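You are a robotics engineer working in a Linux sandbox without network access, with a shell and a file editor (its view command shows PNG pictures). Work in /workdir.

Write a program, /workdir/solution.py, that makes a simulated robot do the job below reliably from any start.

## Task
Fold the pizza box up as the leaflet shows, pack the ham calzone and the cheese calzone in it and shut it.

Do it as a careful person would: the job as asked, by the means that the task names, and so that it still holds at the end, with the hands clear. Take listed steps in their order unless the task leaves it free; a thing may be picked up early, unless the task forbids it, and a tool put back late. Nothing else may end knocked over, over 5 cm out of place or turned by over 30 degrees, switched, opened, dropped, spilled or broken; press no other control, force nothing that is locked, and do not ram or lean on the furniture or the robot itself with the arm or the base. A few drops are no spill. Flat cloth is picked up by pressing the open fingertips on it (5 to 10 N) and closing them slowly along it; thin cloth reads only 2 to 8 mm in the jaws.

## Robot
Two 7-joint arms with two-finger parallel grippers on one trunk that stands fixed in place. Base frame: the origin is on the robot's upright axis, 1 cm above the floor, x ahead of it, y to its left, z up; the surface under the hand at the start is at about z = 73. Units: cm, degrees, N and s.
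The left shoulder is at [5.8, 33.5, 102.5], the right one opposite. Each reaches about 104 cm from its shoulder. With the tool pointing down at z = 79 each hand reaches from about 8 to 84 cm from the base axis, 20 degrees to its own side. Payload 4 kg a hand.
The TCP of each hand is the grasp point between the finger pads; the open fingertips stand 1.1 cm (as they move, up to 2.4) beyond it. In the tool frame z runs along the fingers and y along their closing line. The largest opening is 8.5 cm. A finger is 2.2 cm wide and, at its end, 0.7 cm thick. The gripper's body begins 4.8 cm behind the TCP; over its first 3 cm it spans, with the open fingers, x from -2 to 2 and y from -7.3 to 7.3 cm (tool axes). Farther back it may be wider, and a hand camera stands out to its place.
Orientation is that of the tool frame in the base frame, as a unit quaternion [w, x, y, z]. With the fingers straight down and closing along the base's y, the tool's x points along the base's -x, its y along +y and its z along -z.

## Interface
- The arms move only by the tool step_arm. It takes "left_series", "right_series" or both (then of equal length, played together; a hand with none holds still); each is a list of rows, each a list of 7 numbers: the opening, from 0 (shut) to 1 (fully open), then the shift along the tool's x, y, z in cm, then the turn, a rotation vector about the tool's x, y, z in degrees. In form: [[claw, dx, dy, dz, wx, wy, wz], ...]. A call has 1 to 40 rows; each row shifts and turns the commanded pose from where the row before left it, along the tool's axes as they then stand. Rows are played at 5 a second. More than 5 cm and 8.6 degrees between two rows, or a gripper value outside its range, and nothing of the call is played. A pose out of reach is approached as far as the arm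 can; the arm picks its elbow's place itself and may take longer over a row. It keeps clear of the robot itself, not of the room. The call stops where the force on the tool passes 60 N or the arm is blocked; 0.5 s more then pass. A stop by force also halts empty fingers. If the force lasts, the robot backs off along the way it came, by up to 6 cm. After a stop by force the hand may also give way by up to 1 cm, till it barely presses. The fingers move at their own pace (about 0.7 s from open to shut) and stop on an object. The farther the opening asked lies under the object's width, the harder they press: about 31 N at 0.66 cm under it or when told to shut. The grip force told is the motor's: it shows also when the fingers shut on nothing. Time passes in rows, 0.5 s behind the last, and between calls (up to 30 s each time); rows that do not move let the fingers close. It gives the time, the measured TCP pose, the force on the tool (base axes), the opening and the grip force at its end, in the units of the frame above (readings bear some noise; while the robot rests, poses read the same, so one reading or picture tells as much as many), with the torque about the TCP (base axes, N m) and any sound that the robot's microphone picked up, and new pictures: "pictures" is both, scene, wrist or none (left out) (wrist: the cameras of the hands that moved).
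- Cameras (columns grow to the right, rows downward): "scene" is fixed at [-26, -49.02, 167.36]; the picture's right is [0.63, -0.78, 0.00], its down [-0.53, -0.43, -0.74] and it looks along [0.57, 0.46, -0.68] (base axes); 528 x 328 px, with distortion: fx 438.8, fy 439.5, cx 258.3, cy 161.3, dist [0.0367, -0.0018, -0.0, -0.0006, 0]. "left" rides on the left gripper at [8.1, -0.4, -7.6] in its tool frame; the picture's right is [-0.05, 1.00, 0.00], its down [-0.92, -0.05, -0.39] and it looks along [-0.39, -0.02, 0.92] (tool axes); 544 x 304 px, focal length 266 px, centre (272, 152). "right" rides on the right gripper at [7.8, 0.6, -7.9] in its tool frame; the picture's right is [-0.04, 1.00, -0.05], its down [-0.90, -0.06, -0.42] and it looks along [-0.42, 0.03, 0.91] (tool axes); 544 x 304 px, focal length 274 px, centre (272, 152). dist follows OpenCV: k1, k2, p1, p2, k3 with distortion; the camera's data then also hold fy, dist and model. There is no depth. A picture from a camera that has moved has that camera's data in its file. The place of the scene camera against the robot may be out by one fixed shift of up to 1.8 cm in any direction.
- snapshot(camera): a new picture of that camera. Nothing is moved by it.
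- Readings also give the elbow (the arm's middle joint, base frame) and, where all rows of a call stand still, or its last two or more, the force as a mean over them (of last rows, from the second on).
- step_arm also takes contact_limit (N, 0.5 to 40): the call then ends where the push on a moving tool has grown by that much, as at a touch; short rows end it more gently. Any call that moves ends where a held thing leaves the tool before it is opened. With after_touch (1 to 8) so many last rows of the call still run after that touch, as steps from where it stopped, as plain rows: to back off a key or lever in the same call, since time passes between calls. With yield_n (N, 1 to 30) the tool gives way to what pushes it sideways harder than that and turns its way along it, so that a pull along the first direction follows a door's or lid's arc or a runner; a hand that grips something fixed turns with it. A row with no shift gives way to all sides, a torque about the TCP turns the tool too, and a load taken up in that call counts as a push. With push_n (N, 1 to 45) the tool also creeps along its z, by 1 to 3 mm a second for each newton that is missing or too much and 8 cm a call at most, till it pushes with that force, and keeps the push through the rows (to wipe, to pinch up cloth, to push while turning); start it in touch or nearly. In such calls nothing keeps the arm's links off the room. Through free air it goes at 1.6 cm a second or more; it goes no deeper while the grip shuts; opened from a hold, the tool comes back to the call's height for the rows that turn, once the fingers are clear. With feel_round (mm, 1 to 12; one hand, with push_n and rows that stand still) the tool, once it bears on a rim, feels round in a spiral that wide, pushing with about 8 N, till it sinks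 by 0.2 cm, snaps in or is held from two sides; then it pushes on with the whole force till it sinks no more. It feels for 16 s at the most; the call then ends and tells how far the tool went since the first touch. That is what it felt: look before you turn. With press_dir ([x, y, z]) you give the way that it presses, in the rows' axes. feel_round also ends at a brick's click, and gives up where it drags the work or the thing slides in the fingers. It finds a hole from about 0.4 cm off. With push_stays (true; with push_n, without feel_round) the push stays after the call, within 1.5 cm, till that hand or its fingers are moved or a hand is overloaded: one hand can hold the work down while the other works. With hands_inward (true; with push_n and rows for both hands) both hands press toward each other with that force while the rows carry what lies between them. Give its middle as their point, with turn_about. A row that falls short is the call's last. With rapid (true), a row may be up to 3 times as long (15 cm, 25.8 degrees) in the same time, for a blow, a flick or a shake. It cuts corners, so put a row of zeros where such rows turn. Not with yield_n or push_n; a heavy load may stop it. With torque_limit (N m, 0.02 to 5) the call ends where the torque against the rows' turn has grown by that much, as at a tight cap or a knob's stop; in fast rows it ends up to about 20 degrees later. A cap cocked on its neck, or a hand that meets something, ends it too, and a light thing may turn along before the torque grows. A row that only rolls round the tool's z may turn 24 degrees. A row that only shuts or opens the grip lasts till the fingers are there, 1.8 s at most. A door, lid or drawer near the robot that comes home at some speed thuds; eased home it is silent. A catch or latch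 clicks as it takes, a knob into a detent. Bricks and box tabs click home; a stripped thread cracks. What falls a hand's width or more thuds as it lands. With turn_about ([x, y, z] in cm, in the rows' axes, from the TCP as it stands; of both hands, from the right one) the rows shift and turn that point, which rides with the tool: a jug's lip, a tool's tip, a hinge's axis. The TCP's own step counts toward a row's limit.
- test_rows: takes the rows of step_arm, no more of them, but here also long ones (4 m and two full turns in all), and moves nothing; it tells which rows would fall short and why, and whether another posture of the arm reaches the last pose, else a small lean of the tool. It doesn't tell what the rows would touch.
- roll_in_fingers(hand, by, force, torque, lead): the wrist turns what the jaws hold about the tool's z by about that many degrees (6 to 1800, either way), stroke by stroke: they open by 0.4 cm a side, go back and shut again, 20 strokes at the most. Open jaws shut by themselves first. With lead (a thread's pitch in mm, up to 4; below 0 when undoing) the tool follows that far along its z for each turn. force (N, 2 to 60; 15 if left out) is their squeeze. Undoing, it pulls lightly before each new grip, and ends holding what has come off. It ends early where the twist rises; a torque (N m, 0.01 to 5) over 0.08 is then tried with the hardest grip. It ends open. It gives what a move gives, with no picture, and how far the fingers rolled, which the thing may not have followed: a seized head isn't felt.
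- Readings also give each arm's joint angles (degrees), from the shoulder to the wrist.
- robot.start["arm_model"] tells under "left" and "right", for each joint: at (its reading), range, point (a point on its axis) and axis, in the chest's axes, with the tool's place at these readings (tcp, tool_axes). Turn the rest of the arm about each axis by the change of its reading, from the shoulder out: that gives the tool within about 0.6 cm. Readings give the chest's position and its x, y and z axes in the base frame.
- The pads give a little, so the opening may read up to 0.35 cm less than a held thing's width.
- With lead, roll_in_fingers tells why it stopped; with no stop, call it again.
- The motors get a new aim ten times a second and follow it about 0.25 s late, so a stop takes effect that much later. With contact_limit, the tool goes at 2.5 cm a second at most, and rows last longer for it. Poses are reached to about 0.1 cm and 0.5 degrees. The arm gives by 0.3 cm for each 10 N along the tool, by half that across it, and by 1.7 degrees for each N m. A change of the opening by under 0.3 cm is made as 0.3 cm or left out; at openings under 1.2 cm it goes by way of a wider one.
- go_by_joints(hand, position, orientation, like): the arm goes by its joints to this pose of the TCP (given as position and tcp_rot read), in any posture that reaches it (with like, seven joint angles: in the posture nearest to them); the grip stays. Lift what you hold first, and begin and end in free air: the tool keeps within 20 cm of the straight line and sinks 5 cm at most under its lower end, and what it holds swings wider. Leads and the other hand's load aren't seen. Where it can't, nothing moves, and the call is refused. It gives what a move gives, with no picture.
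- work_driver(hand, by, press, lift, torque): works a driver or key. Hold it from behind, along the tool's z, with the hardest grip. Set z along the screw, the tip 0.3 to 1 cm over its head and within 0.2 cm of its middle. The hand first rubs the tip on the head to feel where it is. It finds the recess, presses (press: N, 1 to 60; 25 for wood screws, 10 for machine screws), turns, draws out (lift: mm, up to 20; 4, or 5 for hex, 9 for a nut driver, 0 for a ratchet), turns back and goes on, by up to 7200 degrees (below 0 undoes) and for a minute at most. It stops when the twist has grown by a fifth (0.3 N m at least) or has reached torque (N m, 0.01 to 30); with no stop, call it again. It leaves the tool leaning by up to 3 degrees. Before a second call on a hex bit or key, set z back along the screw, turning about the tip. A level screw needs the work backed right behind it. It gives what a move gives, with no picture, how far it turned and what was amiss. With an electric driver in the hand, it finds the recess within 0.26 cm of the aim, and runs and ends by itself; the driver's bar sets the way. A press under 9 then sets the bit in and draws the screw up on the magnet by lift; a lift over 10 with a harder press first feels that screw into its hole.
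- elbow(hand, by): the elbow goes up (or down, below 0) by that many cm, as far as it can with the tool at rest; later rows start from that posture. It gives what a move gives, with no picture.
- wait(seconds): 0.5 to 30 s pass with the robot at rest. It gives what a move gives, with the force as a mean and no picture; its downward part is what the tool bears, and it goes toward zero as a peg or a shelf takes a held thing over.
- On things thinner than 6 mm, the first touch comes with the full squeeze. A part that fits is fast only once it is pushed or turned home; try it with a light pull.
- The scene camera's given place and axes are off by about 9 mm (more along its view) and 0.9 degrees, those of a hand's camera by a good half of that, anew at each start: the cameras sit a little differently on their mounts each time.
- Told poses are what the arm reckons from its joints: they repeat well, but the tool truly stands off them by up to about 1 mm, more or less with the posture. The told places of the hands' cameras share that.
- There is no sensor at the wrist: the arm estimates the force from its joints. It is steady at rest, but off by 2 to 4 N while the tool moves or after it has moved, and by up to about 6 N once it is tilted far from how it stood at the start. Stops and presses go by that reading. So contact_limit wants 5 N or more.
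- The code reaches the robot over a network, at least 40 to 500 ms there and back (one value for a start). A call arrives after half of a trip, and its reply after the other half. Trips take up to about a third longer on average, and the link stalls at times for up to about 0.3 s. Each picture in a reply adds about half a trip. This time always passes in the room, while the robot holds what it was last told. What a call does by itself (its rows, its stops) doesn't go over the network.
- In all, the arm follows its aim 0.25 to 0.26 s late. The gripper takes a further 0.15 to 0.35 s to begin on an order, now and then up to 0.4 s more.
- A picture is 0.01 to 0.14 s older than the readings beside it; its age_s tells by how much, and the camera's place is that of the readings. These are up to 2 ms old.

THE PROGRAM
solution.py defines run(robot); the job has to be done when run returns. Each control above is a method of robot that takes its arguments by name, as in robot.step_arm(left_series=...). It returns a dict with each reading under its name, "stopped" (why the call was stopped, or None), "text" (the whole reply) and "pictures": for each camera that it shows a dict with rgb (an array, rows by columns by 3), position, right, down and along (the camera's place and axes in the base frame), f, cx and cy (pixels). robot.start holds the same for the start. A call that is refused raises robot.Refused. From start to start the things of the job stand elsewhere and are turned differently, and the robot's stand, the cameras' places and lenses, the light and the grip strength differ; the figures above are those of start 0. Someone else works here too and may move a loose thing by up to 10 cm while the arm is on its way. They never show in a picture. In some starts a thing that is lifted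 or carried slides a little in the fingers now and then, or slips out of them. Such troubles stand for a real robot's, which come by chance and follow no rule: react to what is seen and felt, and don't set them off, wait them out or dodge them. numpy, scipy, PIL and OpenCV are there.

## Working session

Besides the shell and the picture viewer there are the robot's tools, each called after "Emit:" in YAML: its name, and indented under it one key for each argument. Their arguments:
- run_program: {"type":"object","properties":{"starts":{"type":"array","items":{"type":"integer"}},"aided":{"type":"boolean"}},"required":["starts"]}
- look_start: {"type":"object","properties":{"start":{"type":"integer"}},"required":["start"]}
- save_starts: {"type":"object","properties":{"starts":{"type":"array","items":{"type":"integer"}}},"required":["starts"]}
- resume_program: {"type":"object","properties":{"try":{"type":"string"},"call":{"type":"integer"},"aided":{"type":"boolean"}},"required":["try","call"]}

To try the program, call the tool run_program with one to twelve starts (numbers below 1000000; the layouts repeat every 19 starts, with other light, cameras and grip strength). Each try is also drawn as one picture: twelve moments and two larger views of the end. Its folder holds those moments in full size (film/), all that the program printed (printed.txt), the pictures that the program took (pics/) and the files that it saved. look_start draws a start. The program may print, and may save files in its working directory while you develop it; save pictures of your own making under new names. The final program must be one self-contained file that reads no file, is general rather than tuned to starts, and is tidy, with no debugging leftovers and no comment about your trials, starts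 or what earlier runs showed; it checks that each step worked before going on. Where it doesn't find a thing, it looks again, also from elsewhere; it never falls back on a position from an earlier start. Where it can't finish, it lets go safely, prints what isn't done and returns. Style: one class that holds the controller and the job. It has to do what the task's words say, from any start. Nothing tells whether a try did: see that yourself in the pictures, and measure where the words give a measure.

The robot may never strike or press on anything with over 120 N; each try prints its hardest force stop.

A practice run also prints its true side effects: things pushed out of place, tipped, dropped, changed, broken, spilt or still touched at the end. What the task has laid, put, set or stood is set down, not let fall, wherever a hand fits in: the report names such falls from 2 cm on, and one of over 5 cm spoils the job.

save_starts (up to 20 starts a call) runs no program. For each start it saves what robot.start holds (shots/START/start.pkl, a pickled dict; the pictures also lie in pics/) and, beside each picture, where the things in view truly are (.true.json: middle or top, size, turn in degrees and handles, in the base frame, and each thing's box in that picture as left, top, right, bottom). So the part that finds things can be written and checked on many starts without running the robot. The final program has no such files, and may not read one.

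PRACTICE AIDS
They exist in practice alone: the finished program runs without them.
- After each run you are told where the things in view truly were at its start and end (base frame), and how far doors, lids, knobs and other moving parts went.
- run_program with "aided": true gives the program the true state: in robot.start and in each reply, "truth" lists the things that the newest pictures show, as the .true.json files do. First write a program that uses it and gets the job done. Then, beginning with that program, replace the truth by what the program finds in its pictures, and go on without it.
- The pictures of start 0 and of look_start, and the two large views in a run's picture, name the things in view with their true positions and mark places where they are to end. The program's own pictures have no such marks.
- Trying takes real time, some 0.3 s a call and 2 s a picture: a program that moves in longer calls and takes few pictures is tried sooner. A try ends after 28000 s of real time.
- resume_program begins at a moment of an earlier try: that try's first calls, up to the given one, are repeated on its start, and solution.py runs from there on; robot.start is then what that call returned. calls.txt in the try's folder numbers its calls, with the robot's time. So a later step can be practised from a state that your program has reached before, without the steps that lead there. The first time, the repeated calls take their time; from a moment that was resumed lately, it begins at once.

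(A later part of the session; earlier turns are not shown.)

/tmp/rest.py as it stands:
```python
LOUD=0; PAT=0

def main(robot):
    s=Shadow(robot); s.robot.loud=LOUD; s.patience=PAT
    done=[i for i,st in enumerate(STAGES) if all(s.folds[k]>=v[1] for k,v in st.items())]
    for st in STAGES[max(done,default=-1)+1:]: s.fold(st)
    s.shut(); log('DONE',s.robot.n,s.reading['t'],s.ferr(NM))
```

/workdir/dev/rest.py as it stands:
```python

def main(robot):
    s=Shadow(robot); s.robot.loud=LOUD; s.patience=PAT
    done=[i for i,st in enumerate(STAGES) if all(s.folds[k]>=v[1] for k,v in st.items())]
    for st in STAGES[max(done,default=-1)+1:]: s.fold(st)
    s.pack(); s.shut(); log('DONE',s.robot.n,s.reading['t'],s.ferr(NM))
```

```bash
cd /workdir && cat src/30_box.py && cat dev/brief.py dev/seg.py dev/full.py
```

```text
    # ---- The box as a model ----

    def to_base(self, points):
        return np.asarray(points, float) @ turn(Z, self.box[2]).T + (*self.box[:2], self.table)

    def to_box(self, points):
        return (np.asarray(points, float) - (*self.box[:2], self.table)) @ turn(Z, self.box[2])

    def spread(self, boxes, points):
        """Where box points lie in the base frame for each of many poses of the box."""
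        return points @ turn(Z, -boxes[..., 2]) + (boxes * (1, 1, 0) + Z * self.table)[..., None, :]

    @staticmethod
    def panels(folds):
        """The outline of each panel in the box frame, at the middle of the card, for these fold angles."""
        front, top, inner = -HALF - WALL, -HALF - WALL - WALL_TOP, -HALF - WALL - WALL_TOP - INNER_WALL
        back, edge = HALF + WALL, HALF + WALL

        def mirrored(*half):
            return list(half) + [(-x, y) for x, y in reversed(half)]

        # name: parent, a point on the crease, the way out from it, outline
        parts = {
            "floor": (None, None, None, mirrored((HALF, -HALF), (HALF, HALF))),
            "front": ("floor", (0, -HALF), -Y, mirrored((HALF, -HALF), (HALF, front))),
            "top": ("front", (0, front), -Y, mirrored((7.3, front), (7.3, top))),
            "inner": ("top", (0, top), -Y, mirrored((7.3, top), (7.1, inner), (5.8, inner), (5.6, inner - 0.27),
                                                    (2.7, inner - 0.27), (2.5, inner))),
            "back": ("floor", (0, HALF), Y, mirrored((HALF, HALF), (HALF, back))),
            "lid": ("back", (0, back), Y, mirrored((LID_HALF, back), (LID_HALF, LID_END))),
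            "flap": ("lid", (0, LID_END), Y, mirrored((6.7, LID_END), (5.5, LID_END + FLAP)))}
        for sx in (-1, 1):
            side = [(HALF, -EAR_CREASE), (edge, -EAR_CREASE), (edge, EAR_CREASE), (HALF, EAR_CREASE)]
            wing = [(LID_HALF, 12.4), (8.5, 12.9), (9.6, 14.0), (10.3, 15.2), (LID_HALF + WING, 16.3),
                    (LID_HALF + WING, 24.2), (LID_HALF, 25.4)]
            parts[f"side{sx}"] = "floor", (sx * HALF, 0), sx * X, np.array(side) * (sx, 1)
            parts[f"wing{sx}"] = "lid", (sx * LID_HALF, 0), sx * X, np.array(wing) * (sx, 1)
            for sy, end in ((-1, EAR_CREASE + FRONT_EAR), (1, EAR_CREASE + BACK_EAR)):
                ear = [(7.8, EAR_CREASE), (7.8, end), (10.8, end), (11.8, end - 2), (11.8, EAR_CREASE)]
                parts[f"ear{sx}{sy}"] = f"side{sx}", (0, sy * EAR_CREASE), sy * Y, np.array(ear) * (sx, sy)
        outlines = {}
        for name, (_, _, _, outline) in parts.items():
            points, link = np.c_[outline, np.full(len(outline), CARD / 2)], name
            while link != "floor":
                parent, crease, out, _ = parts[link]
                pivot = np.r_[crease, CARD / 2]
                points, link = (points - pivot) @ turn(np.cross(out, Z), folds[link]).T + pivot, parent
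            outlines[name] = points
        return outlines

    def card_points(self, folds):
        """Points on the rims of the panels that stand off the table."""
        points = np.vstack([along_line(outline, 1.2) for outline in self.panels(folds).values()])
        return points[points[:, 2] > 1.5]

    def finger(self, point, axes, facing=(0, 0, 0)):
        """The pose that puts the shut fingers' tip on a box point: its lowest rim, or the one toward `facing`."""
        lead = axes.T @ (facing - Z / 2)
        rim = np.clip(lead[:2] * 8, -1, 1) * (FINGER_WIDTH / 2, FINGER_THICKNESS)
        axes = turn(Z, self.box[2]) @ axes
        return self.to_base(point) - axes @ (*rim, TIP), axes

    def jaws(self, point, axes, width):
        """The pose and opening that put the middle between the open fingertips on a box point."""
        tip = TIP + 5.715 * (np.sqrt(1 - (width / 11.43 - 0.103) ** 2) - 0.9947)
        axes = turn(Z, self.box[2]) @ axes
        return self.to_base(point) - axes[:, 2] * tip, axes, width

    # ---- Planning: a stroke is a list of key poses, with a cost and a tag that names it ----

    def pin_choices(self, spots, folds):
        """Poses that put the lowest corner of the shut fingers on a spot (x, y, z, cost) and keep off raised card."""
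        leans = [(0, 0)] + list(product((14, 26, 38), range(0, 360, 30)))
        choices = list(product(range(0, 360, 45), leans))
        axes = np.array([attitude(heading, *lean) for heading, lean in choices])
        corners = np.c_[np.clip(-8 * axes[:, 2, :2], -1, 1) * (FINGER_WIDTH / 2, FINGER_THICKNESS),
                        np.full(len(axes), TIP)]
        spots = np.repeat(np.array(spots, float), len(axes), 0)
        copies = len(spots) // len(axes)
        places = spots[:, :3] - np.tile(np.einsum("nij,nj->ni", axes, corners), (copies, 1))
        costs = spots[:, 3] + np.tile([(lean / 30) ** 2 for _, (lean, _) in choices], copies)
        axes = np.tile(axes, (copies, 1, 1))
        balls = places[:, None] + HAND_BALLS[:, :3] @ np.swapaxes(axes, 1, 2)
        card = np.vstack([self.card_points(each) for each in folds])
        keep = self.gap(balls, card, 0.9, first=0 if spots[0, 2] < 1 else 2) > 0
        keep &= self.on_table(self.to_base(spots[:, :3]), 1.5)
        return self.to_base(places[keep])[:, None], turn(Z, self.box[2]) @ axes[keep, None], costs[keep]

    @staticmethod
    def stacked(strokes):
        places, axes = (np.array([[pose[part] for pose in poses] for poses, _, _ in strokes]) for part in (0, 1))
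        return places, axes, [cost for _, cost, _ in strokes]

    def plan_solo(self, strokes, hands=HANDS):
        """Picks the hand and the stroke that suit each other best."""
        best = SimpleNamespace(cost=np.inf)
        for hand in hands if strokes else ():
            work = self.postures(hand, *self.stacked(strokes))
            if len(work.costs) and work.costs[0] < best.cost:
                poses, _, tag = strokes[work.index[0]]
                best = SimpleNamespace(cost=work.costs[0], hand=hand, poses=poses, tag=tag, swivel=work.swivels[0],
                                       balls=work.balls[0], pin=None)
        return best

    def pick_pin(self, pins, hold, stroke_balls, limit=np.inf):
        """The best of the holder's postures that leaves room for a stroke of the other arm, or None."""
        alive = np.arange(min(np.searchsorted(hold.costs, limit), 1200))
        gaps = np.full(len(alive), 99.0)
        for balls in stroke_balls[::-1]:
            gaps = np.minimum(gaps, self.gap(hold.balls[alive, 0], balls, RADII))
            alive, gaps = alive[gaps > 0.3], gaps[gaps > 0.3]
        arm = stroke_balls[:, WRIST_BALL:]
        arms = self.gap(hold.balls[alive, 0], arm.reshape(-1, 3), np.tile(RADII[WRIST_BALL:], len(arm)), first=WRIST_BALL)
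        costs = hold.costs[alive] + np.maximum(0, 2.5 - gaps) + np.maximum(0, 3 - arms / 3) ** 2
        if costs.min(initial=np.inf) >= limit:
            return None
        best = alive[costs.argmin()]
        return SimpleNamespace(cost=costs.min(), swivel=hold.swivels[best], balls=hold.balls[best],
                               pose=(pins[0][hold.index[best], 0], pins[1][hold.index[best], 0]))

    def plan_pair(self, strokes, pins, alone=0):
        """Picks a hand, a stroke and a pin for the other hand. The first `alone` poses are passed without the pin."""
        best = SimpleNamespace(cost=np.inf)
        for hand in HANDS if strokes else ():
            work = self.postures(hand, *self.stacked(strokes))
            if not len(work.costs) or work.costs[0] > best.cost:
                continue
            places, axes, costs = pins
            strain = np.maximum(norm((places - self.shoulder[OTHER[hand]])[:, 0, :2]) - PIN_REACH + 2, 0) / 4
            hold = self.postures(OTHER[hand], places, axes, costs + strain)
            for index, swivel, balls, cost in zip(work.index, work.swivels, work.balls, work.costs):
                pin = self.pick_pin(pins, hold, balls[alone:], best.cost - cost)
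                if pin:
                    poses, _, tag = strokes[index]
                    best = SimpleNamespace(cost=cost + pin.cost, hand=hand, poses=poses, tag=tag, swivel=swivel,
                                           balls=balls, pin=pin)
        return best

    def take_places(self, plan):
        """Brings the working hand to where its stroke begins, after the other has pinned the box if that is planned."""
        if plan.cost == np.inf:
            raise RuntimeError("the work is out of reach")
        if plan.pin:
            holder, (place, axes), balls = OTHER[plan.hand], plan.pin.pose, plan.pin.balls
            self.travel(holder, (place + Z * 8, axes), plan.pin.swivel, np.vstack([balls, balls + Z * 8]))
            self.track_box([holder])
            self.pin(holder, *plan.pin.pose)
        self.travel(plan.hand, plan.poses[0][:2], plan.swivel, plan.balls)

"""brief.py [RUN]: compact logs"""
import sys,glob,re
n=sys.argv[1] if len(sys.argv)>1 else sorted(glob.glob('/workdir/runs/*'))[-1].split('/')[-1][:3]
for d in sorted(glob.glob(f'/workdir/runs/{n}*'),key=lambda d:int(d.split('start')[1])):
    st=int(d.split('start')[1]); o=f'--- {n} {st} L{st%19}:'
    for l in open(d+'/log.txt'):
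        l=l.rstrip(); w=l.split() or ['']
        if ' lean ' in l:
            c=float(re.search(r' c(-?[\d.]+) ',l)[1])
            if w[1]=='slide_box': o+=f" {w[0]}MOVE{[round(float(x)) for x in l[l.index('[')+1:l.index(']')].split()]}".replace(', ',',')
            elif c>5: o+=f' {w[0]}{w[2] if w[1]=="raise_panel" else w[1]}:c{c:.0f}'
        elif w[0] in('inspect','track','survey'):
            e=re.search(r'err\[(.*?)\]',l)[1]; e=[abs(float(x)) for x in e.split()] if e!='?' else [0,0,0]
            bad=[m[0] for m in re.finditer(r'(\w+)=(-?\d+)/(-?\d+)',l) if abs(int(m[2])-int(m[3]))>(15 if m[1][-1]=='E' else 7)]
            k=1.7 if w[0]=='track' else 1
            if int(w[1])>15 and (max(e[:2])>.35*k or e[2]>1.3*k or bad or w[0]=='inspect' and float(w[2])<.68): o+=f" <{w[0][:3]}{w[1]} {w[2][:4]} {e} {' '.join(bad)}>"
        elif len(w)>1 and w[1]=='pack': o+=f' {w[0]}pack'
        elif "'click" in l and 'stopped' not in l: o+=' click'
        elif 'arm was blocked' in l: o+=f' blk{w[0]}'
        elif w[0]=='DONE': o+=' '+l
        else: o+='\n   '+re.sub(r'\s+',' ',re.sub(r"'[^']*so far.*",'',l.replace('perform perform ','')))[:170]+'\n  '
    print(re.sub(r'\n\s*\n','\n',o))
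"""seg.py RUN PATTERN|FROM [TO]: part of all.txt"""
import sys,re
L=open(f'/workdir/runs/{sys.argv[1]}/all.txt').read().split('\n')
def tidy(l):
    l=re.sub(r" t=[\d.]+",'',l); l=re.sub(r'\s+',' ',l).replace('[ ','[').replace(' ]',']').replace('step ','')
    l=re.sub(r"\{'stopped': '([^']{0,200})'.*",lambda m:'STOP '+m[1][:50],l); l=re.sub(r"\{'[^']*so far.*",'',l); l=re.sub(r'gaps \S+ \S+','',l)
    return l[:170].rstrip(' #')
if sys.argv[2].isdigit():
    a,b=int(sys.argv[2]),int(sys.argv[3]); on=False
    for l in L:
        m=re.match(r'(\d+) ',l)
        if m: on=a<=int(m[1])<=b
        if on: print(tidy(l))
else:
    on=False; k=int(sys.argv[3]) if len(sys.argv)>3 else 1
    for l in L:
        if ' lean ' in l or ' pack ' in l and l[0]!='!':
            on=False
            if re.search(sys.argv[2],l): k-=1; on=k==0
        if on: print(tidy(l))

def main(robot):
    s=Shadow(robot); s.patience=2
    s.do_job(); log('DONE',s.robot.n,s.reading['t'],s.ferr(['back','lid','flap']))
```

```bash
cd /workdir && python3 dev/brief.py 070 | cut -c1-220 | head -90; cat src/70_job.py | sed -n '/def survey/,$p'
```

```text
--- 070 27 L8:
   !! 38 the work is out of reach < take_places
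   43MOVE[45,17,-40] <ins136 0.88 [0.1, 0.3, 0.2] RS=88/80> <ins158 0.82 [0.0, 0.0, 0.1] RS=88/80 WT=72/-0 IW=0/74> <ins179 0.66 [0.0, 0.6, 0.1] RS=88/80 WT=72/1 IW=0/87>
   !! 211 the tabs do not click home < roll_inner_wall
   212 step t=524.0 r[ 2. -6.9 1. ] F[2 1 2] w2.57 g1 # WT=44 IW=118 {'right hand out of reach, approached as far as the arm can': "row 1 (row 1: the arm can't take that pos
   <ins212 0.80 [0.1, 0.3, 0.2] FW=39/89 WT=72/44 IW=0/118>
   olution.py", line 856, in look
    self.free_hands()
    File "solution.py", line 247, in free_hands
    self.let_go()
    File "solution.py", line 243, in let_go
    self.set_jaws(hand, max(self.reading[hand + "_width"] + 0.9, 2.5))
    File "solution.py", line 186, in set_jaws
    any(self.glide(hand, rest=2) for _ in range(3))
    File "solution.py", line 186, in <genexpr>
    any(self.glide(hand, rest=2) for _ in range(3))
    File "solution.py", line 168, in glide
    return self.play({hand: rows + self.rows(hand, [self.aim[hand]] * rest, pace)}, **options)
    File "solution.py", line 180, in play
    raise RuntimeError(stop)
   RuntimeError: right hand out of reach, approached as far as the arm can
  
--- 070 31 L12: 124MOVE[54,14,-8] <ins161 0.87 [0.0, 0.1, 0.2] WT=70/1 IW=0/70> <ins178 0.71 [0.1, 1.6, 0.2] WT=70/4 IW=0/87> <tra180 1.02 [0.1, 1.6, 0.2] >
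   !! 180 the box is not where it was < take_places track_box track_box
   <ins184 0.80 [0.0, 0.4, 0.4] FW=36/9 WT=70/4 IW=0/87>
   !! 216 the tabs do not click home < roll_inner_wall
   <ins224 0.79 [0.2, 0.1, 0.2] FW=42/5 WT=70/4 IW=0/93>
   !! 256 the tabs do not click home < roll_inner_wall
  
--- 070 34 L15: 17side-1:c5
   !! 41 the work is out of reach < take_places
   46MOVE[56,25,-79] <ins133 0.91 [0.0, 0.0, 0.4] LS=88/80> 135MOVE[59,23,-28] <ins167 0.85 [0.1, 0.0, 0.2] WT=76/-0 IW=0/78> <tra174 0.69 [0.3, 0.6, 0.3] > blk176 blk!! <ins182 0.81 [0.2, 0.0, 0.3] WT=76/1 IW=0/87> <ins
   221 step t=521.0 r[ 2.1 -6.7 1.1] F[ 2 -1 3] w4.54 g22 # WT=-2 {'right hand out of reach, approached as far as the arm can': 'row 2 (row 2: joint 4 at its end (1 is at th
   !! 221 right hand out of reach, approached as far as the arm can < roll_inner_wall rock glide play
   223 step t=524.6 r[ 1.9 -6.8 4.6] F[1 0 1] w5.47 g1 # FW=67 {'right hand out of reach, approached as far as the arm can': 'row 2 (row 2: joint 4 at its end (1 is at the s
   225 step t=529.2 r[ 1.8 -6.9 7.3] F[ 1 -1 0] w5.47 g0 # FW=49 {'right hand out of reach, approached as far as the arm can': 'row 2 (row 2: joint 4 at its end (1 is at the
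   <ins225 0.83 [0.2, 0.7, 0.2] WT=76/-0 IW=0/87>
   lf.inspect(stage)
    File "solution.py", line 1527, in inspect
    try: return super().inspect(creases)
    File "solution.py", line 1019, in inspect
    view = self.look(HANDS, self.to_base(target), distance, headings)
    File "solution.py", line 856, in look
    self.free_hands()
    File "solution.py", line 253, in free_hands
    self.rise(hand)
    File "solution.py", line 232, in rise
    self.glide(hand, ways[best][-1:])
    File "solution.py", line 168, in glide
    return self.play({hand: rows + self.rows(hand, [self.aim[hand]] * rest, pace)}, **options)
    File "solution.py", line 180, in play
    raise RuntimeError(stop)
   RuntimeError: right hand out of reach, approached as far as the arm can
  
--- 070 35 L16:
   !! 40 the work is out of reach < take_places
   45MOVE[49,21,-39] <ins159 0.76 [0.0, 0.0, 0.1] WT=74/-0 IW=0/74> <tra166 0.74 [0.0, 0.8, 0.1] > <ins184 0.76 [0.1, 0.7, 0.4] WT=74/1 IW=0/88>
   !! 217 the tabs do not click home < roll_inner_wall
   218 step t=580.4 r[-2. -7. 0.9] F[2 0 1] w2.47 g0 # WT=44 IW=119 {'right hand out of reach, approached as far as the arm can': "row 1 (row 1: the arm can't take that pose
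   <ins218 0.81 [0.0, 0.2, 0.3] FW=45/89 WT=74/44 IW=0/119>
   olution.py", line 856, in look
    self.free_hands()
    File "solution.py", line 247, in free_hands
    self.let_go()
    File "solution.py", line 243, in let_go
    self.set_jaws(hand, max(self.reading[hand + "_width"] + 0.9, 2.5))
    File "solution.py", line 186, in set_jaws
    any(self.glide(hand, rest=2) for _ in range(3))
    File "solution.py", line 186, in <genexpr>
    any(self.glide(hand, rest=2) for _ in range(3))
    File "solution.py", line 168, in glide
    return self.play({hand: rows + self.rows(hand, [self.aim[hand]] * rest, pace)}, **options)
    File "solution.py", line 180, in play
    raise RuntimeError(stop)
   RuntimeError: right hand out of reach, approached as far as the arm can
  
--- 070 36 L17: <ins125 0.86 [0.1, 0.0, 0.4] LS=88/78 RS=88/79> 128MOVE[60,20,-49] <tra130 0.62 [0.1, 1.3, 0.9] > <ins139 0.83 [0.0, 0.0, 0.4] LS=88/78> <ins169 0.78 [0.0, 0.1, 0.1] LS=88/78 WT=70/-0 IW=0/71> blk178 blk!
   !! 242 the tabs do not click home < roll_inner_wall
   <ins251 0.89 [0.1, 0.2, 0.8] FW=36/50 WT=70/0 IW=33/87>
   !! 285 the tabs do not click home < roll_inner_wall
  
--- 070 37 L18:
   !! 41 the work is out of reach < take_places
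   47MOVE[63,18,-53] <ins160 0.82 [0.0, 0.0, 0.4] WT=68/-0 IW=0/72> <tra167 0.75 [0.1, 0.7, 0.4] > blk169 blk!! <ins175 0.84 [0.0, 0.2, 0.5] WT=68/0 IW=0/87> 175front:c6 <ins192 0.79 [0.1, 0.0, 0.3] FW=39/2 WT=68/1 IW=0/
   !! 226 the tabs do not click home < roll_inner_wall
   <ins234 0.84 [0.2, 0.0, 0.2] LS=88/76 FW=37/1 WT=68/1 IW=0/89>
   !! 267 the tabs do not click home < roll_inner_wall
  
--- 070 38 L0: <ins118 0.89 [0.0, 0.1, 0.1] RFE=0/84> <ins134 0.90 [0.1, 0.2, 0.1] RS=88/78> <ins164 0.86 [0.0, 0.1, 0.2] RS=88/78 WT=87/-0 IW=0/77>
   172 step t=399.7 l[ -0.1 -13.8 4.2] F[ 1 -2 8] # FW=0 IW=83 {'stopped': 'stopped in row 3 (left hand): the force on the tool passed its limit at 83 N (the readings', 
    def survey(self, pictures):
        """Finds the blank and the room, and calibrates the hand cameras on the blank and on a touch of it."""
        views = [self.view(camera, pictures.get(camera)) for camera in (*HANDS, "scene")]
        if not self.search_box(views, calibrate=True, table_doubt=1):
            raise RuntimeError("the blank cannot be found")
        left, wall = self.find_wall(views[:1])
        self.obstacles = {"wall": np.array([wall]), "unexplored": np.array([(*Z, self.table + STOVE_HEIGHT)])}
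        self.table_middle = self.to_base((0, 0, 0)) + turn(Z, left) @ (self.box[:2] @ wall[:2] - wall[3] - 34, -6, 0)
        views = [self.look(["left"], self.table_middle, 52, [left + angle]) for angle in (90, 0)]
        if self.fit_box(views, calibrate=True, table_doubt=1) < 0.75:
            raise RuntimeError("the blank does not lie still")
        self.find_room(views)
        views += [self.look(["left"], self.to_base((0, 6, 0)), 36, (-30, 0)), self.look(["right"], self.to_base((0, 6, 0)), 36)]
        self.perform(self.touch_blank())
        if self.fit_box(views, calibrate=True) < 0.75 or min(self.fit_box([view]) for view in views[::-1]) < 0.65:
            raise RuntimeError("the blank does not lie still")
        self.find_room(views)

    def touch_blank(self):
        """Feels how high the table is."""
        strokes = [([self.finger((0, y, high), attitude(heading)) for high in (10, -1.5)], abs(y) / 10, None)
                   for heading, y in product(range(0, 360, 45), (-5, 0, 10, 20)) if self.on_table(self.to_base((0, y, 0)), 2)]
        plan = self.plan_solo(strokes)
        hand, _ = yield plan
        place, axes = plan.poses[1]
        self.glide(hand, [(place + Z * 3.5, axes)])
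        if self.glide(hand, [(place, axes)], pace=0.15, contact_limit=6):
            raise RuntimeError("the finger does not reach the table")
        self.table = self.pose(hand)[0][2] - TIP - CARD

    def step(self, name):
        steps = {"top": self.crease_top, "front": self.raise_front, "inner": self.roll_inner_wall,
                 "flap": self.raise_flap, "back": self.crease_back, "lid": self.raise_back,
                 "pack": lambda: iter([self.plan_packing()]), "shut": self.shut_lid}
        for sx in (-1, 1):
            steps |= {f"side{sx}": partial(self.raise_side, sx), f"wing{sx}": partial(self.raise_wing, sx)}
            steps |= {f"ear{sx}{sy}": partial(self.turn_ear, sx, sy) for sy in (-1, 1)}
        return steps[name]()

    def perform(self, step, plan=None):
        plan = plan or next(step)
        self.take_places(plan)
        self.track_box(HANDS if plan.pin else [plan.hand])
        with suppress(StopIteration):
            step.send((plan.hand, plan.tag))
        self.free_hands()

    def after(self, name):
        """The fold angles that a step is expected to leave."""
        if name not in RESTS:
            return dict.fromkeys(self.folds, 90.0) if name == "shut" else self.folds
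        return self.folds | {name: RESTS[name]} | FOLLOWERS.get(name, {})

    def effort(self, due, later, box, limit=np.inf):
        """How awkward the steps that are due, and a little the later ones, would be with the box at this pose."""
        kept, self.box, effort = (self.box, self.folds), box, 0
        for name in due + later:
            if effort < limit:
                cost, self.folds = next(self.step(name)).cost, self.after(name)
                effort = max(effort, cost) if name in due else effort + np.clip(cost - AWKWARD + 1, 0, 1)
        self.box, self.folds = kept
        return effort

    def slides(self, spot):
        """Yields ways to slide the box, with their tolls: short ones first that bring a box point in easy reach."""
        card = np.vstack([along_line(outline, 3) for outline in self.panels(self.folds).values()])
        middle = np.array([(0, (card[:, 1].min() + card[:, 1].max()) / 2, 0)])
        moves = np.moveaxis(np.mgrid[-30:17:2, -36:25:2, -220:221:10], 0, -1)
        boxes = self.box + moves + self.to_base(middle) - self.spread(self.box + moves * Z, middle)[..., 0, :]
        points = self.spread(boxes, card)
        clearances = self.distance(points).min(-1)
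        free = (clearances > 1.2) & self.on_table(self.spread(boxes, np.array([(0, -3, 0), (0, 7, 0)])), 4).all(-1)
        steps = norm(np.moveaxis(np.mgrid[-1:2, -1:2, -1:2], 0, -1)) * 0.06
        tolls = np.where(moves.any(-1), 99.0, 0)
        for _ in range(45):
            onward = grey_erosion(tolls, structure=-steps, mode="nearest") + np.maximum(3 - clearances, 0) / 30
            tolls = np.where(free, np.minimum(tolls, onward), tolls)
        reach = np.max([norm((self.spread(boxes, spot[None]) - self.shoulder[hand])[..., 0, :2]) for hand in HANDS], 0)
        ranks = tolls + np.maximum(reach - 60, 0) / 4 + np.maximum(5 - clearances, 0) / 2 + 12 * (~self.on_table(points)).mean(-1)
        padded = np.pad(tolls, 1, constant_values=99)
        while ranks.min() < 99:
            cells = [np.unravel_index(ranks.argmin(), ranks.shape)]
            while tolls[cells[-1]]:
                near = padded[tuple(slice(i, i + 3) for i in cells[-1])] + np.where(steps, steps, 99)
                cells.append(tuple(np.add(cells[-1], np.unravel_index(near.argmin(), near.shape)) - 1))
            yield np.array([boxes[cell] for cell in cells[::-1]]), tolls[cells[0]]
            ranks += 2 * np.exp(-norm((moves - moves[cells[0]]) / (5, 5, 20)) ** 2)

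    def make_reachable(self, due, later):
        """Slides the box to a better place if a step that is due would be awkward where it lies. Returns whether it did."""
        if self.effort(due, [], self.box) < AWKWARD:
            return False
        self.find_food([self.look(HANDS, patch, 40) for patch in self.patches or [self.table_middle]])
        best, best_way = self.effort(due, later, self.box), None
        spot = Y * (-3 if due[0] in TRAY_STEPS else 17 if due[0] in LID_STEPS[:3] else 3)
        for tries, (way, toll) in enumerate(self.slides(spot)):
            if tries > (12 if best < AWKWARD else 50):
                break
            if next(self.slide_box(way)).cost < AWKWARD:
                effort = self.effort(due, later, way[-1], best - toll) + toll
                if effort < best:
                    best, best_way = effort, way
        if best_way is not None:
            self.perform(self.slide_box(best_way))
            self.inspect()
        return best_way is not None

    def fold(self, stage):
        """Folds the creases of one stage, the handiest first, until all are seen to stand."""
        trouble = "it springs back too far"
        for attempts_left in range(7, -1, -1):
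            todo = [name for name, (_, least) in stage.items() if self.folds[name] < least]
            if not todo:
                return
            if not attempts_left:
                raise RuntimeError(f"the box is not folded ({', '.join(todo)}): {trouble}")
            phase = TRAY_STEPS if todo[0] in TRAY_STEPS else LID_STEPS
            later = phase[phase.index(list(stage)[-1]) + 1:]
            try:
                if max(self.folds["side-1"], self.folds["side1"]) > 70:
                    self.make_reachable(todo, later)
                while todo:
                    steps = {name: self.step(name) for name in todo}
                    plans = {name: next(step) for name, step in steps.items()}
                    name = min(plans, key=lambda each: plans[each].cost)
                    self.perform(steps[name], plans[name])
                    self.folds = self.after(name)
                    todo.remove(name)
            except RuntimeError as error:
                trouble = self.note(error)
            self.inspect(stage)

    def shut(self):
        trouble = "it springs open"
        for _ in range(5):
            try:
                self.make_reachable(["shut"], [])
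                self.perform(self.step("shut"))
                self.folds = self.after("shut")
            except RuntimeError as error:
                trouble = self.note(error)
            self.inspect(["shut"])
            if self.folds["back"] + self.folds["lid"] > 172:
                return
        raise RuntimeError(f"the lid is not shut: {trouble}")

    def do_job(self):
        try:
            self.survey(self.robot.start["pictures"])
        except RuntimeError as error:
            self.note(error)
            self.survey({})
        for stage in STAGES:
            self.fold(stage)
        self.pack()
        self.shut()

    def note(self, error):
        return error


def run(robot):
    packer = PizzaBoxPacker(robot)
    try:
        packer.do_job()
    except (RuntimeError, robot.Refused) as error:
        print(f"The job is not done: {error}.")
        with suppress(RuntimeError, robot.Refused):
            packer.free_hands()
```

```bash
cd /workdir && grep -n "passed its limit" runs/070_*/all.txt | cut -c1-200; python3 dev/seg.py 070_start41 'top' 1 | head -40; python3 dev/seg.py 070_start41 'front' 1 | head -30
```

```text
runs/070_start38/all.txt:206:172 step t=399.7 l[ -0.1 -13.8   4.2] F[ 1 -2  8]  # FW=0 IW=83 {'stopped': 'stopped in row 3 (left hand): the force on the tool passed its limit at 83 N (the readings', '
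runs/070_start38/all.txt:207:!! 172 stopped in row 3 (left hand): the force on the tool passed its limit at 83 N (the readings are from after the  < perform perform raise_panel glide play
runs/070_start41/all.txt:196:163 step t=380.7 r[  0.  -14.1   0.1] F[-1  4  4]  # WT=2 IW=87 {'stopped': 'stopped in row 4 (right hand): the force on the tool passed its limit at 146 N (the readin', '
runs/070_start41/all.txt:197:!! 163 stopped in row 4 (right hand): the force on the tool passed its limit at 146 N (the readings are from after th < perform perform raise_panel lift_edge glide play
runs/070_start44/all.txt:175:145 step t=380.7 r[  0.1 -11.    4. ] F[-1 -2  4]  # WT=3 IW=110 {'stopped': 'stopped in row 4 (right hand): the force on the tool passed its limit at 62 N (the reading', 
runs/070_start44/all.txt:176:!! 145 stopped in row 4 (right hand): the force on the tool passed its limit at 62 N (the readings are from after the < perform perform raise_panel lift_edge glide play
119 raise_panel top r c2.6 lean 0 26
120 go_b l[0.3 2.4 8.8] F[-1 0 0]
121 snap t=None
 track 121 0.95 moved[-0.1 -0. -0.] err[-0.1 -0. -0.4]
122 l[0.6 2.6 1.7] F[-1 1 0]
123 l[0.3 2.4 0.7] F[-2 0 37]
124 go_b r[0.1 -18.7 8.1] F[-1 -2 2]
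125 snap t=None
126 snap t=None
 track 126 0.89 moved[-0.2 -0.1 1.2] err[-0.2 -0.2 0.9]
127 r[-0. -18.7 1.6] F[1 0 1]
128 r[-0. -18.4 0.1] F[-1 -2 4]
129 r[-0. -17.5 0.1] F[-1 -17 5]
130 r[0.1 -14.8 4.] F[1 -10 11] pin[-0. 0.3 0.] # WT=7 IW=60 piz[56. 29.6 73.8 -25. 0.]
131 r[0.1 -18.4 2.6] F[-2 1 2] # WT=1 IW=27
132 r[0. -18.4 0.1] F[0 1 4]
133 r[-0.1 -16.9 0.3] F[0 -8 2]
134 r[-0. -9.2 1.2] F[0 -4 4] pin[0. 0. 0.] # WT=16 IW=155
135 r[-0. -15.4 7.] F[0 1 1] # WT=2 IW=72
136 l[0.6 2.4 1.6] F[-1 -1 0]
137 l[0.5 2.4 8.] F[-2 1 0]
138 go_b r[-3.8 -34.9 21.6] F[1 0 1]
139 go_b l[1.5 -3. 20.6] F[-2 3 -1]
140 snap t=None
 inspect 140 0.82 err[0. 0. 0.1] LS=88/79 RS=88/77 WT=74/2 IW=0/72
141 go_b r[-7.6 -45.8 21.6] F[0 2 0]
142 go_b l[24.2 -12.6 28.3] F[-2 2 -1]
143 snap t=None
154 raise_panel front r c2.1 lean 0 26
155 go_b l[0.3 2.4 8.8] F[-1 0 0]
156 snap t=None
 track 156 0.81 moved[-0.1 -0.2 -0.] err[-0.2 -0.1 -0.6]
157 l[0.7 2.5 1.6] F[-1 2 1]
158 l[0.4 2.5 0.6] F[1 2 38]
159 go_b r[0.2 -13.8 8.] F[-2 -1 3]
160 snap t=None
161 snap t=None
 track 161 0.63 moved[0.2 -0.4 0.5] err[0. -0.5 -0.1]
162 r[0.1 -13.5 4.2] F[-11 -6 42] # WT=-1 IW=82
163 r[0. -14.1 0.1] F[-1 4 4] # WT=2 IW=87 STOP stopped in row 4 (right hand): the force on the to
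!! 163 stopped in row 4 (right hand): the force on the tool passed its limit at 146 N (the readings are from after th < perform perform raise_panel lift_edge glide play
164 r[-0.1 -14.1 7.9] F[1 1 2]
165 l[0.8 2.9 3.5] F[-2 2 0]
166 l[0.7 2.9 8.] F[0 0 0]
167 go_b r[-22.5 -21.7 11.6] F[-1 1 0]
168 go_b l[-0.3 -3.3 20.6] F[-2 2 1]
169 snap t=None
 inspect 169 0.72 err[-0. 0.1 -0.3] LS=88/79 FW=0/0 WT=74/2 IW=0/87
```

```bash
cd /workdir && python3 dev/seg.py 066_start29 'top' 1 | head -30; sed -n '/def crease_top/,/def raise_front/p' runs/066_start29/solution.py;  sed -n '/def lift_edge/,/def raise_side/p' runs/066_start29/solution.py; python3 dev/brief.py 070 | grep -A12 "070 52" | cut -c1-250
```

```text
125 crease_top r c1.1 lean 0 14
126 go_b l[1. 2.9 8.5] F[3 -2 -1]
127 snap t=None
 track 127 0.97 moved[0.1 0.2 0.] err[-0.1 0.3 -0.3]
128 l[1.3 2.8 1.3] F[0 -3 -2]
129 l[1.2 2.7 0.4] F[1 -3 36]
130 go_b r[0. -18.9 8.] F[0 0 -2]
131 snap t=None
132 snap t=None
 track 132 0.76 moved[-0.4 -0.5 0.] err[0.2 -0.3 -0.3]
133 r[0. -18.7 1.6] F[0 -1 -2]
134 r[0. -18.4 -0.] F[1 0 0]
135 r[-0. -17.5 0.1] F[0 -15 2]
136 r[0.1 -15.3 4.1] F[0 -1 -1] # WT=7 IW=5
137 r[0.1 -17.4 0.5] F[0 -4 0]
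138 r[0.1 -9.4 1.1] F[0 -2 3] # LFE=104 RFE=104 WT=152 IW=18
139 r[0.1 -15.4 7.1] F[-1 0 -1] # LFE=83 RFE=83 WT=84 IW=9
140 l[0.9 3.3 1.2] F[1 -1 -3]
141 l[0.9 3.2 8.1] F[1 -1 -1]
142 go_b r[7.3 -26.8 11.5] F[0 0 -1]
143 go_b l[3.8 -1.7 20.3] F[0 1 -3]
144 snap t=None
 inspect 144 0.88 err[0. 0.1 -0.3] WT=92/84 IW=0/9
    def crease_top(self):
        """Lifts the front by its far edge, so that it breaks at the wall's top, and bends that crease over."""
        length = WALL + WALL_TOP + INNER_WALL
        keys = [(0, -HALF - length - 2, 8), (0, -HALF - length - 2, 0), (0, -HALF - 2, 1.5)]
        hand, axes = yield self.plan_stroke(keys, attitudes((90, 270), (0, 180)), FRONT_PINS, (0, -HALF - WALL - 1, 0))
        at, _ = self.at_crease((0, -HALF), -Y, axes)
        self.glide(hand, [at(length + 1, 6), at(length + 1, 1.5)])
        self.lift_edge(hand, at, length, 30, 18)
        at, behind = self.at_crease((0, -HALF - WALL), -Y, axes)
        self.glide(hand, [at(4, 3.2), at(5.2, 2.2), at(5.2, 0.5), at(4, 0.4)], pace=0.6)
        self.bend_over(hand, at, behind, 3.7, 170)

    def raise_front(self):
    def lift_edge(self, hand, at, length, top, force):
        """Bears on the edge of a low panel and leads it up on its arc, by friction, to `top` degrees.

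        Returns False where the edge stands high enough already to ride up the finger.
        """
        def bearing(angle):
            place, axes = at(length * cos(angle), length * sin(angle) - 0.1)
            return place - give @ (out * cos(angle) + Z * sin(angle)) * force, axes

        self.glide(hand, [at(length + 0.7, 0.8), at(length + 0.7, -0.1)], pace=0.6)
        out, give, idle = at(1, 0)[0] - at(0, 0)[0], self.give(hand), self.force(hand)
        self.glide(hand, [bearing(0)], pace=0.4, rest=1)
        self.follow_holder()
        if (self.force(hand) - idle) @ out < force / 2:
            return False
        length = (self.pose(hand)[0] - at(0, 0)[0]) @ out
        return self.glide(hand, [bearing(angle) for angle in range(0, top + 1, 10)], pace=0.5)

    def raise_panel(self, name, crease, out, length, peak, spots):
        """Lifts a flat panel until the finger gets behind it, then bends it over to `peak` degrees."""
        keys = [np.r_[crease, high] + out * far for far, high in ((length + 2, 8), (length + 2, 0), (-2, 1.5))]
        heading = np.degrees(np.arctan2(out[1], out[0]))
        choices = attitudes((heading, heading + 180), (heading - 90, heading + 90))
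        hand, axes = yield self.plan_stroke(keys, choices, spots, np.r_[crease, 0] + out, **{name: min(peak, 80)})
        at, behind = self.at_crease(crease, out, axes)
        self.glide(hand, [at(length + 1, 6.5), at(length + 1, 1.5)])
        for force in (24, 24, 27, 30, 30):
            if not self.lift_edge(hand, at, length, 60, force):
                return self.bend_over(hand, at, behind, length - 0.9, peak)
            self.glide(hand, [at(length * 0.7, length * 0.9), at(length + 0.7, length * 0.55)], pace=0.6)
        raise RuntimeError("the finger finds no hold on the card's edge")

    def bend_over(self, hand, at, behind, radius, peak):
        self.glide(hand, [behind(angle, radius) for angle in np.linspace(45, peak, 9)], pace=0.6, rest=10)
        self.glide(hand, [*(behind(angle, radius + 0.3) for angle in np.linspace(peak, 70, 5)), at(radius * 0.65, 7)], pace=0.9)

    def raise_side(self, sx):
--- 070 52 L14:
   !! 42 the work is out of reach < take_places
   47MOVE[47,37,-68] 58side1:c5 <ins91 0.74 [0.0, 0.1, 0.6] RS=18/0 RFE=-43/0 RBE=-43/0> 91side1:c5 <ins108 0.75 [0.0, 0.1, 0.7] RS=17/-0 RFE=-43/0 RBE=-43/0> 108side1:c5 <ins125 0.75 [0.0, 0.0, 0.6] RS=16/-0 RFE=-43/0 RBE=-43/0> 125side1:c5 <ins146 
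   Traceback (most recent call last):
    File "solution.py", line 1545, in run
    try: main(robot)
    File "solution.py", line 1551, in main
    s.do_job(); log('DONE',s.robot.n,s.reading['t'],s.ferr(['back','lid','flap']))
    File "solution.py", line 1421, in do_job
    self.fold(stage)
    File "solution.py", line 1383, in fold
    raise RuntimeError(f"the box is not folded ({', '.join(todo)}): {trouble}")
   RuntimeError: the box is not folded (side1): the work is out of reach
```

```bash
cd /workdir && for s in 27 31 34 35 36 37 38 41 42 44 51; do echo -n "$s: "; grep -m1 "raise_panel top" runs/070_start$s/all.txt | tr '\n' ' '; ls runs/070_start$s/ | grep state | sed 's/state//;s/.pkl//' | sort -n | tr '\n' ' '; echo; done; grep -h "out of reach, appr" runs/070_start{27,34,35}/all.txt | grep -v '^!!' | grep -v Runtime| cut -c1-420 | sed 's/.*as far as the arm can//' | head -5; cat dev/res.sh; cat dev/mk.py; wc dev/shadow.py; python3 dev/seg.py 070_start52 58 75
```

```text
27: 136 raise_panel top  r c2.0 lean 0 14 16 41 55 81 136 158 179 212 
31: 135 raise_panel top  r c0.6 lean 0 14 16 66 121 135 161 178 184 224 
34: 146 raise_panel top  r c1.1 lean 0 14 17 44 57 78 133 146 167 182 203 225 
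35: 138 raise_panel top  r c2.0 lean 0 14 17 43 56 83 138 159 184 218 
36: 139 raise_panel top  r c2.4 lean 0 26 17 67 125 139 169 184 209 251 
37: 138 raise_panel top  r c2.5 lean 0 14 17 44 58 84 138 160 175 192 234 
38: 134 raise_panel top  l c3.2 lean 28 0 16 63 118 134 164 178 204 246 
41: 119 raise_panel top  r c2.6 lean 0 26 17 65 119 140 154 169 190 230 
42: 150 raise_panel top  r c1.8 lean 0 26 17 66 81 137 150 172 187 205 226 268 
44: 115 raise_panel top  r c2.3 lean 0 14 16 61 115 136 151 176 209 
51: 138 raise_panel top  l c2.4 lean 0 14 17 66 121 138 165 186 190 208 250 
': "row 1 (row 1: the arm can't take that pose from this posture; short by 0.0 cm and 3.0 degr"}
': 'row 2 (row 2: joint 4 at its end (1 is at the shoulder); short by 0.4 cm and 2.0 degrees)', 'stops so far': '1'}
': 'row 2 (row 2: joint 4 at its end (1 is at the shoulder); short by 1.2 cm and 0.0 degrees)', 'stops so far': '1'}
': 'row 2 (row 2: joint 4 at its end (1 is at the shoulder); short by 1.0 cm and 0.0 degrees)', 'stops so far': '1'}
': "row 1 (row 1: the arm can't take that pose from this posture; short by 0.0 cm and 4.0 degr"}
#!/bin/bash
# res.sh RUN CALL LOUD PATIENCE: build a solution that carries on from a saved state
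cd /workdir; (echo "LOUD=${3:-0}; PAT=${4:-0}"; cat dev/rest.py) > /tmp/rest.py; python3 dev/mk.py /tmp/rest.py runs/$1/state$2.pkl
"""mk.py final | mk.py EXPERIMENT.py [STATE.pkl]"""
import sys,glob,base64
s=''.join(open(f).read() for f in sorted(glob.glob('/workdir/src/*.py')))
open('/workdir/dev/core.py','w').write(s)
if len(sys.argv)>1:
    if sys.argv[1]!='final':
        st=base64.b64encode(open(sys.argv[2],'rb').read()).decode() if len(sys.argv)>2 else ''
        s+=f'\nSTATE="{st}"\n'+open('/workdir/dev/dbg.py').read()+open(sys.argv[1]).read()
    compile(s,'s','exec'); open('/workdir/solution.py','w').write(s)
58 snap t=None
 inspect 58 0.95 err[0.1 0. 0.2]
58 raise_panel side1 r c5.4 lean 28 14
59 go_b l[-4.2 2.3 8.5] F[-1 1 0]
60 snap t=None
 track 60 0.67 moved[0.2 -0.1 0.2] err[0.2 0.2 0.4]
61 l[-4.3 2.3 1.3] F[0 0 0]
62 l[-4.4 2.1 0.4] F[-1 -2 39]
63 go_b r[13.8 0.4 8.4] F[0 1 0]
64 snap t=None
65 snap t=None
 track 65 0.92 moved[-0.2 -0.1 -0.] err[0.2 -0. 0.3]
66 r[14. 0.5 1.9] F[1 1 1]
67 r[13.8 0.6 0.2] F[0 1 0]
68 r[12.8 0.5 0.4] F[13 1 1]
69 r[9.4 0. 2.8] F[0 1 0]
70 r[13.7 0.6 2.7] F[-1 -1 -1]
71 r[13.7 0.7 0.2] F[-1 1 0]
72 r[12.7 0.5 0.4] F[15 -1 1]
73 r[9.3 0.1 2.9] F[0 1 0]
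74 r[13.8 0.7 2.7] F[-1 0 0]
75 r[13.7 0.7 0.2] F[-1 2 0]wc: dev/shadow.py: No such file or directory
```

```bash
cd /workdir && cat dev/shadow.py; sed -n '/def track_box/,$p' src/50_see.py
```

```text
    def track_box(self, hands):
        """Corrects the box's pose from the cameras of hands that hover over it."""
        box, folds = self.box, dict(self.folds)
        share = self.fit_box([self.view(hand) for hand in hands], credit=8)
        self.folds = folds
        if share < 0.45 or (abs(self.box - box) > (1.3, 1.3, 5)).any():
            self.box = box
            raise RuntimeError("the box is not where it was")

    def judge(self, view, step):
        """Keeps the believed fold angles unless the picture agrees clearly better with another outcome of a step."""
        box, spans, fits = self.box, OUTCOMES.get(step, {step: range(-45 * ("ear" in step), 96, 3)}), []
        rival = max((self.folds | dict(zip(spans, angles)) for angles in product(*spans.values())),
                    key=lambda folds: self.contrast(view, folds, box[None], 0.2, self.to_box(view.place)))
        for folds, bonus in ((self.folds, 0.03), (self.after(step), 0.015), (rival, 0)):
            self.folds = dict(folds)
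            fits.append((self.fit_box([view]) + bonus, folds | {name: self.folds[name] for name in spans}))
            self.box = box
        self.folds = max(fits, key=lambda fit: fit[0])[1]

    def inspect(self, steps=()):
        """Looks at the box from above, finds it wherever it has gone and judges what these steps have done."""
        box, folds, lid_end = self.box, dict(self.folds), self.panels(self.folds)["lid"][1] * (0, 1, 1)
        target = lid_end * (0.8 if "flap" in steps else 0.5 * (self.folds["inner"] > 70 and "inner" not in steps))
        for distance, headings in ((32, range(0, 360, 30)), (50, (0, 180)), (50, (90, 270))):
            self.box, self.folds = box, dict(folds)
            view = self.look(HANDS, self.to_base(target), distance, headings)
            for search in (False, True):
                if search and not self.search_box([view]):
                    break
                self.fit_box([view])
                self.folds = dict(folds)
                for step in steps:
                    self.judge(view, step)
                judged = dict(self.folds)
                if self.fit_box([view]) > 0.62:
                    self.folds = judged
                    return view
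        raise RuntimeError("the box cannot be found")cat: dev/shadow.py: No such file or directory
```

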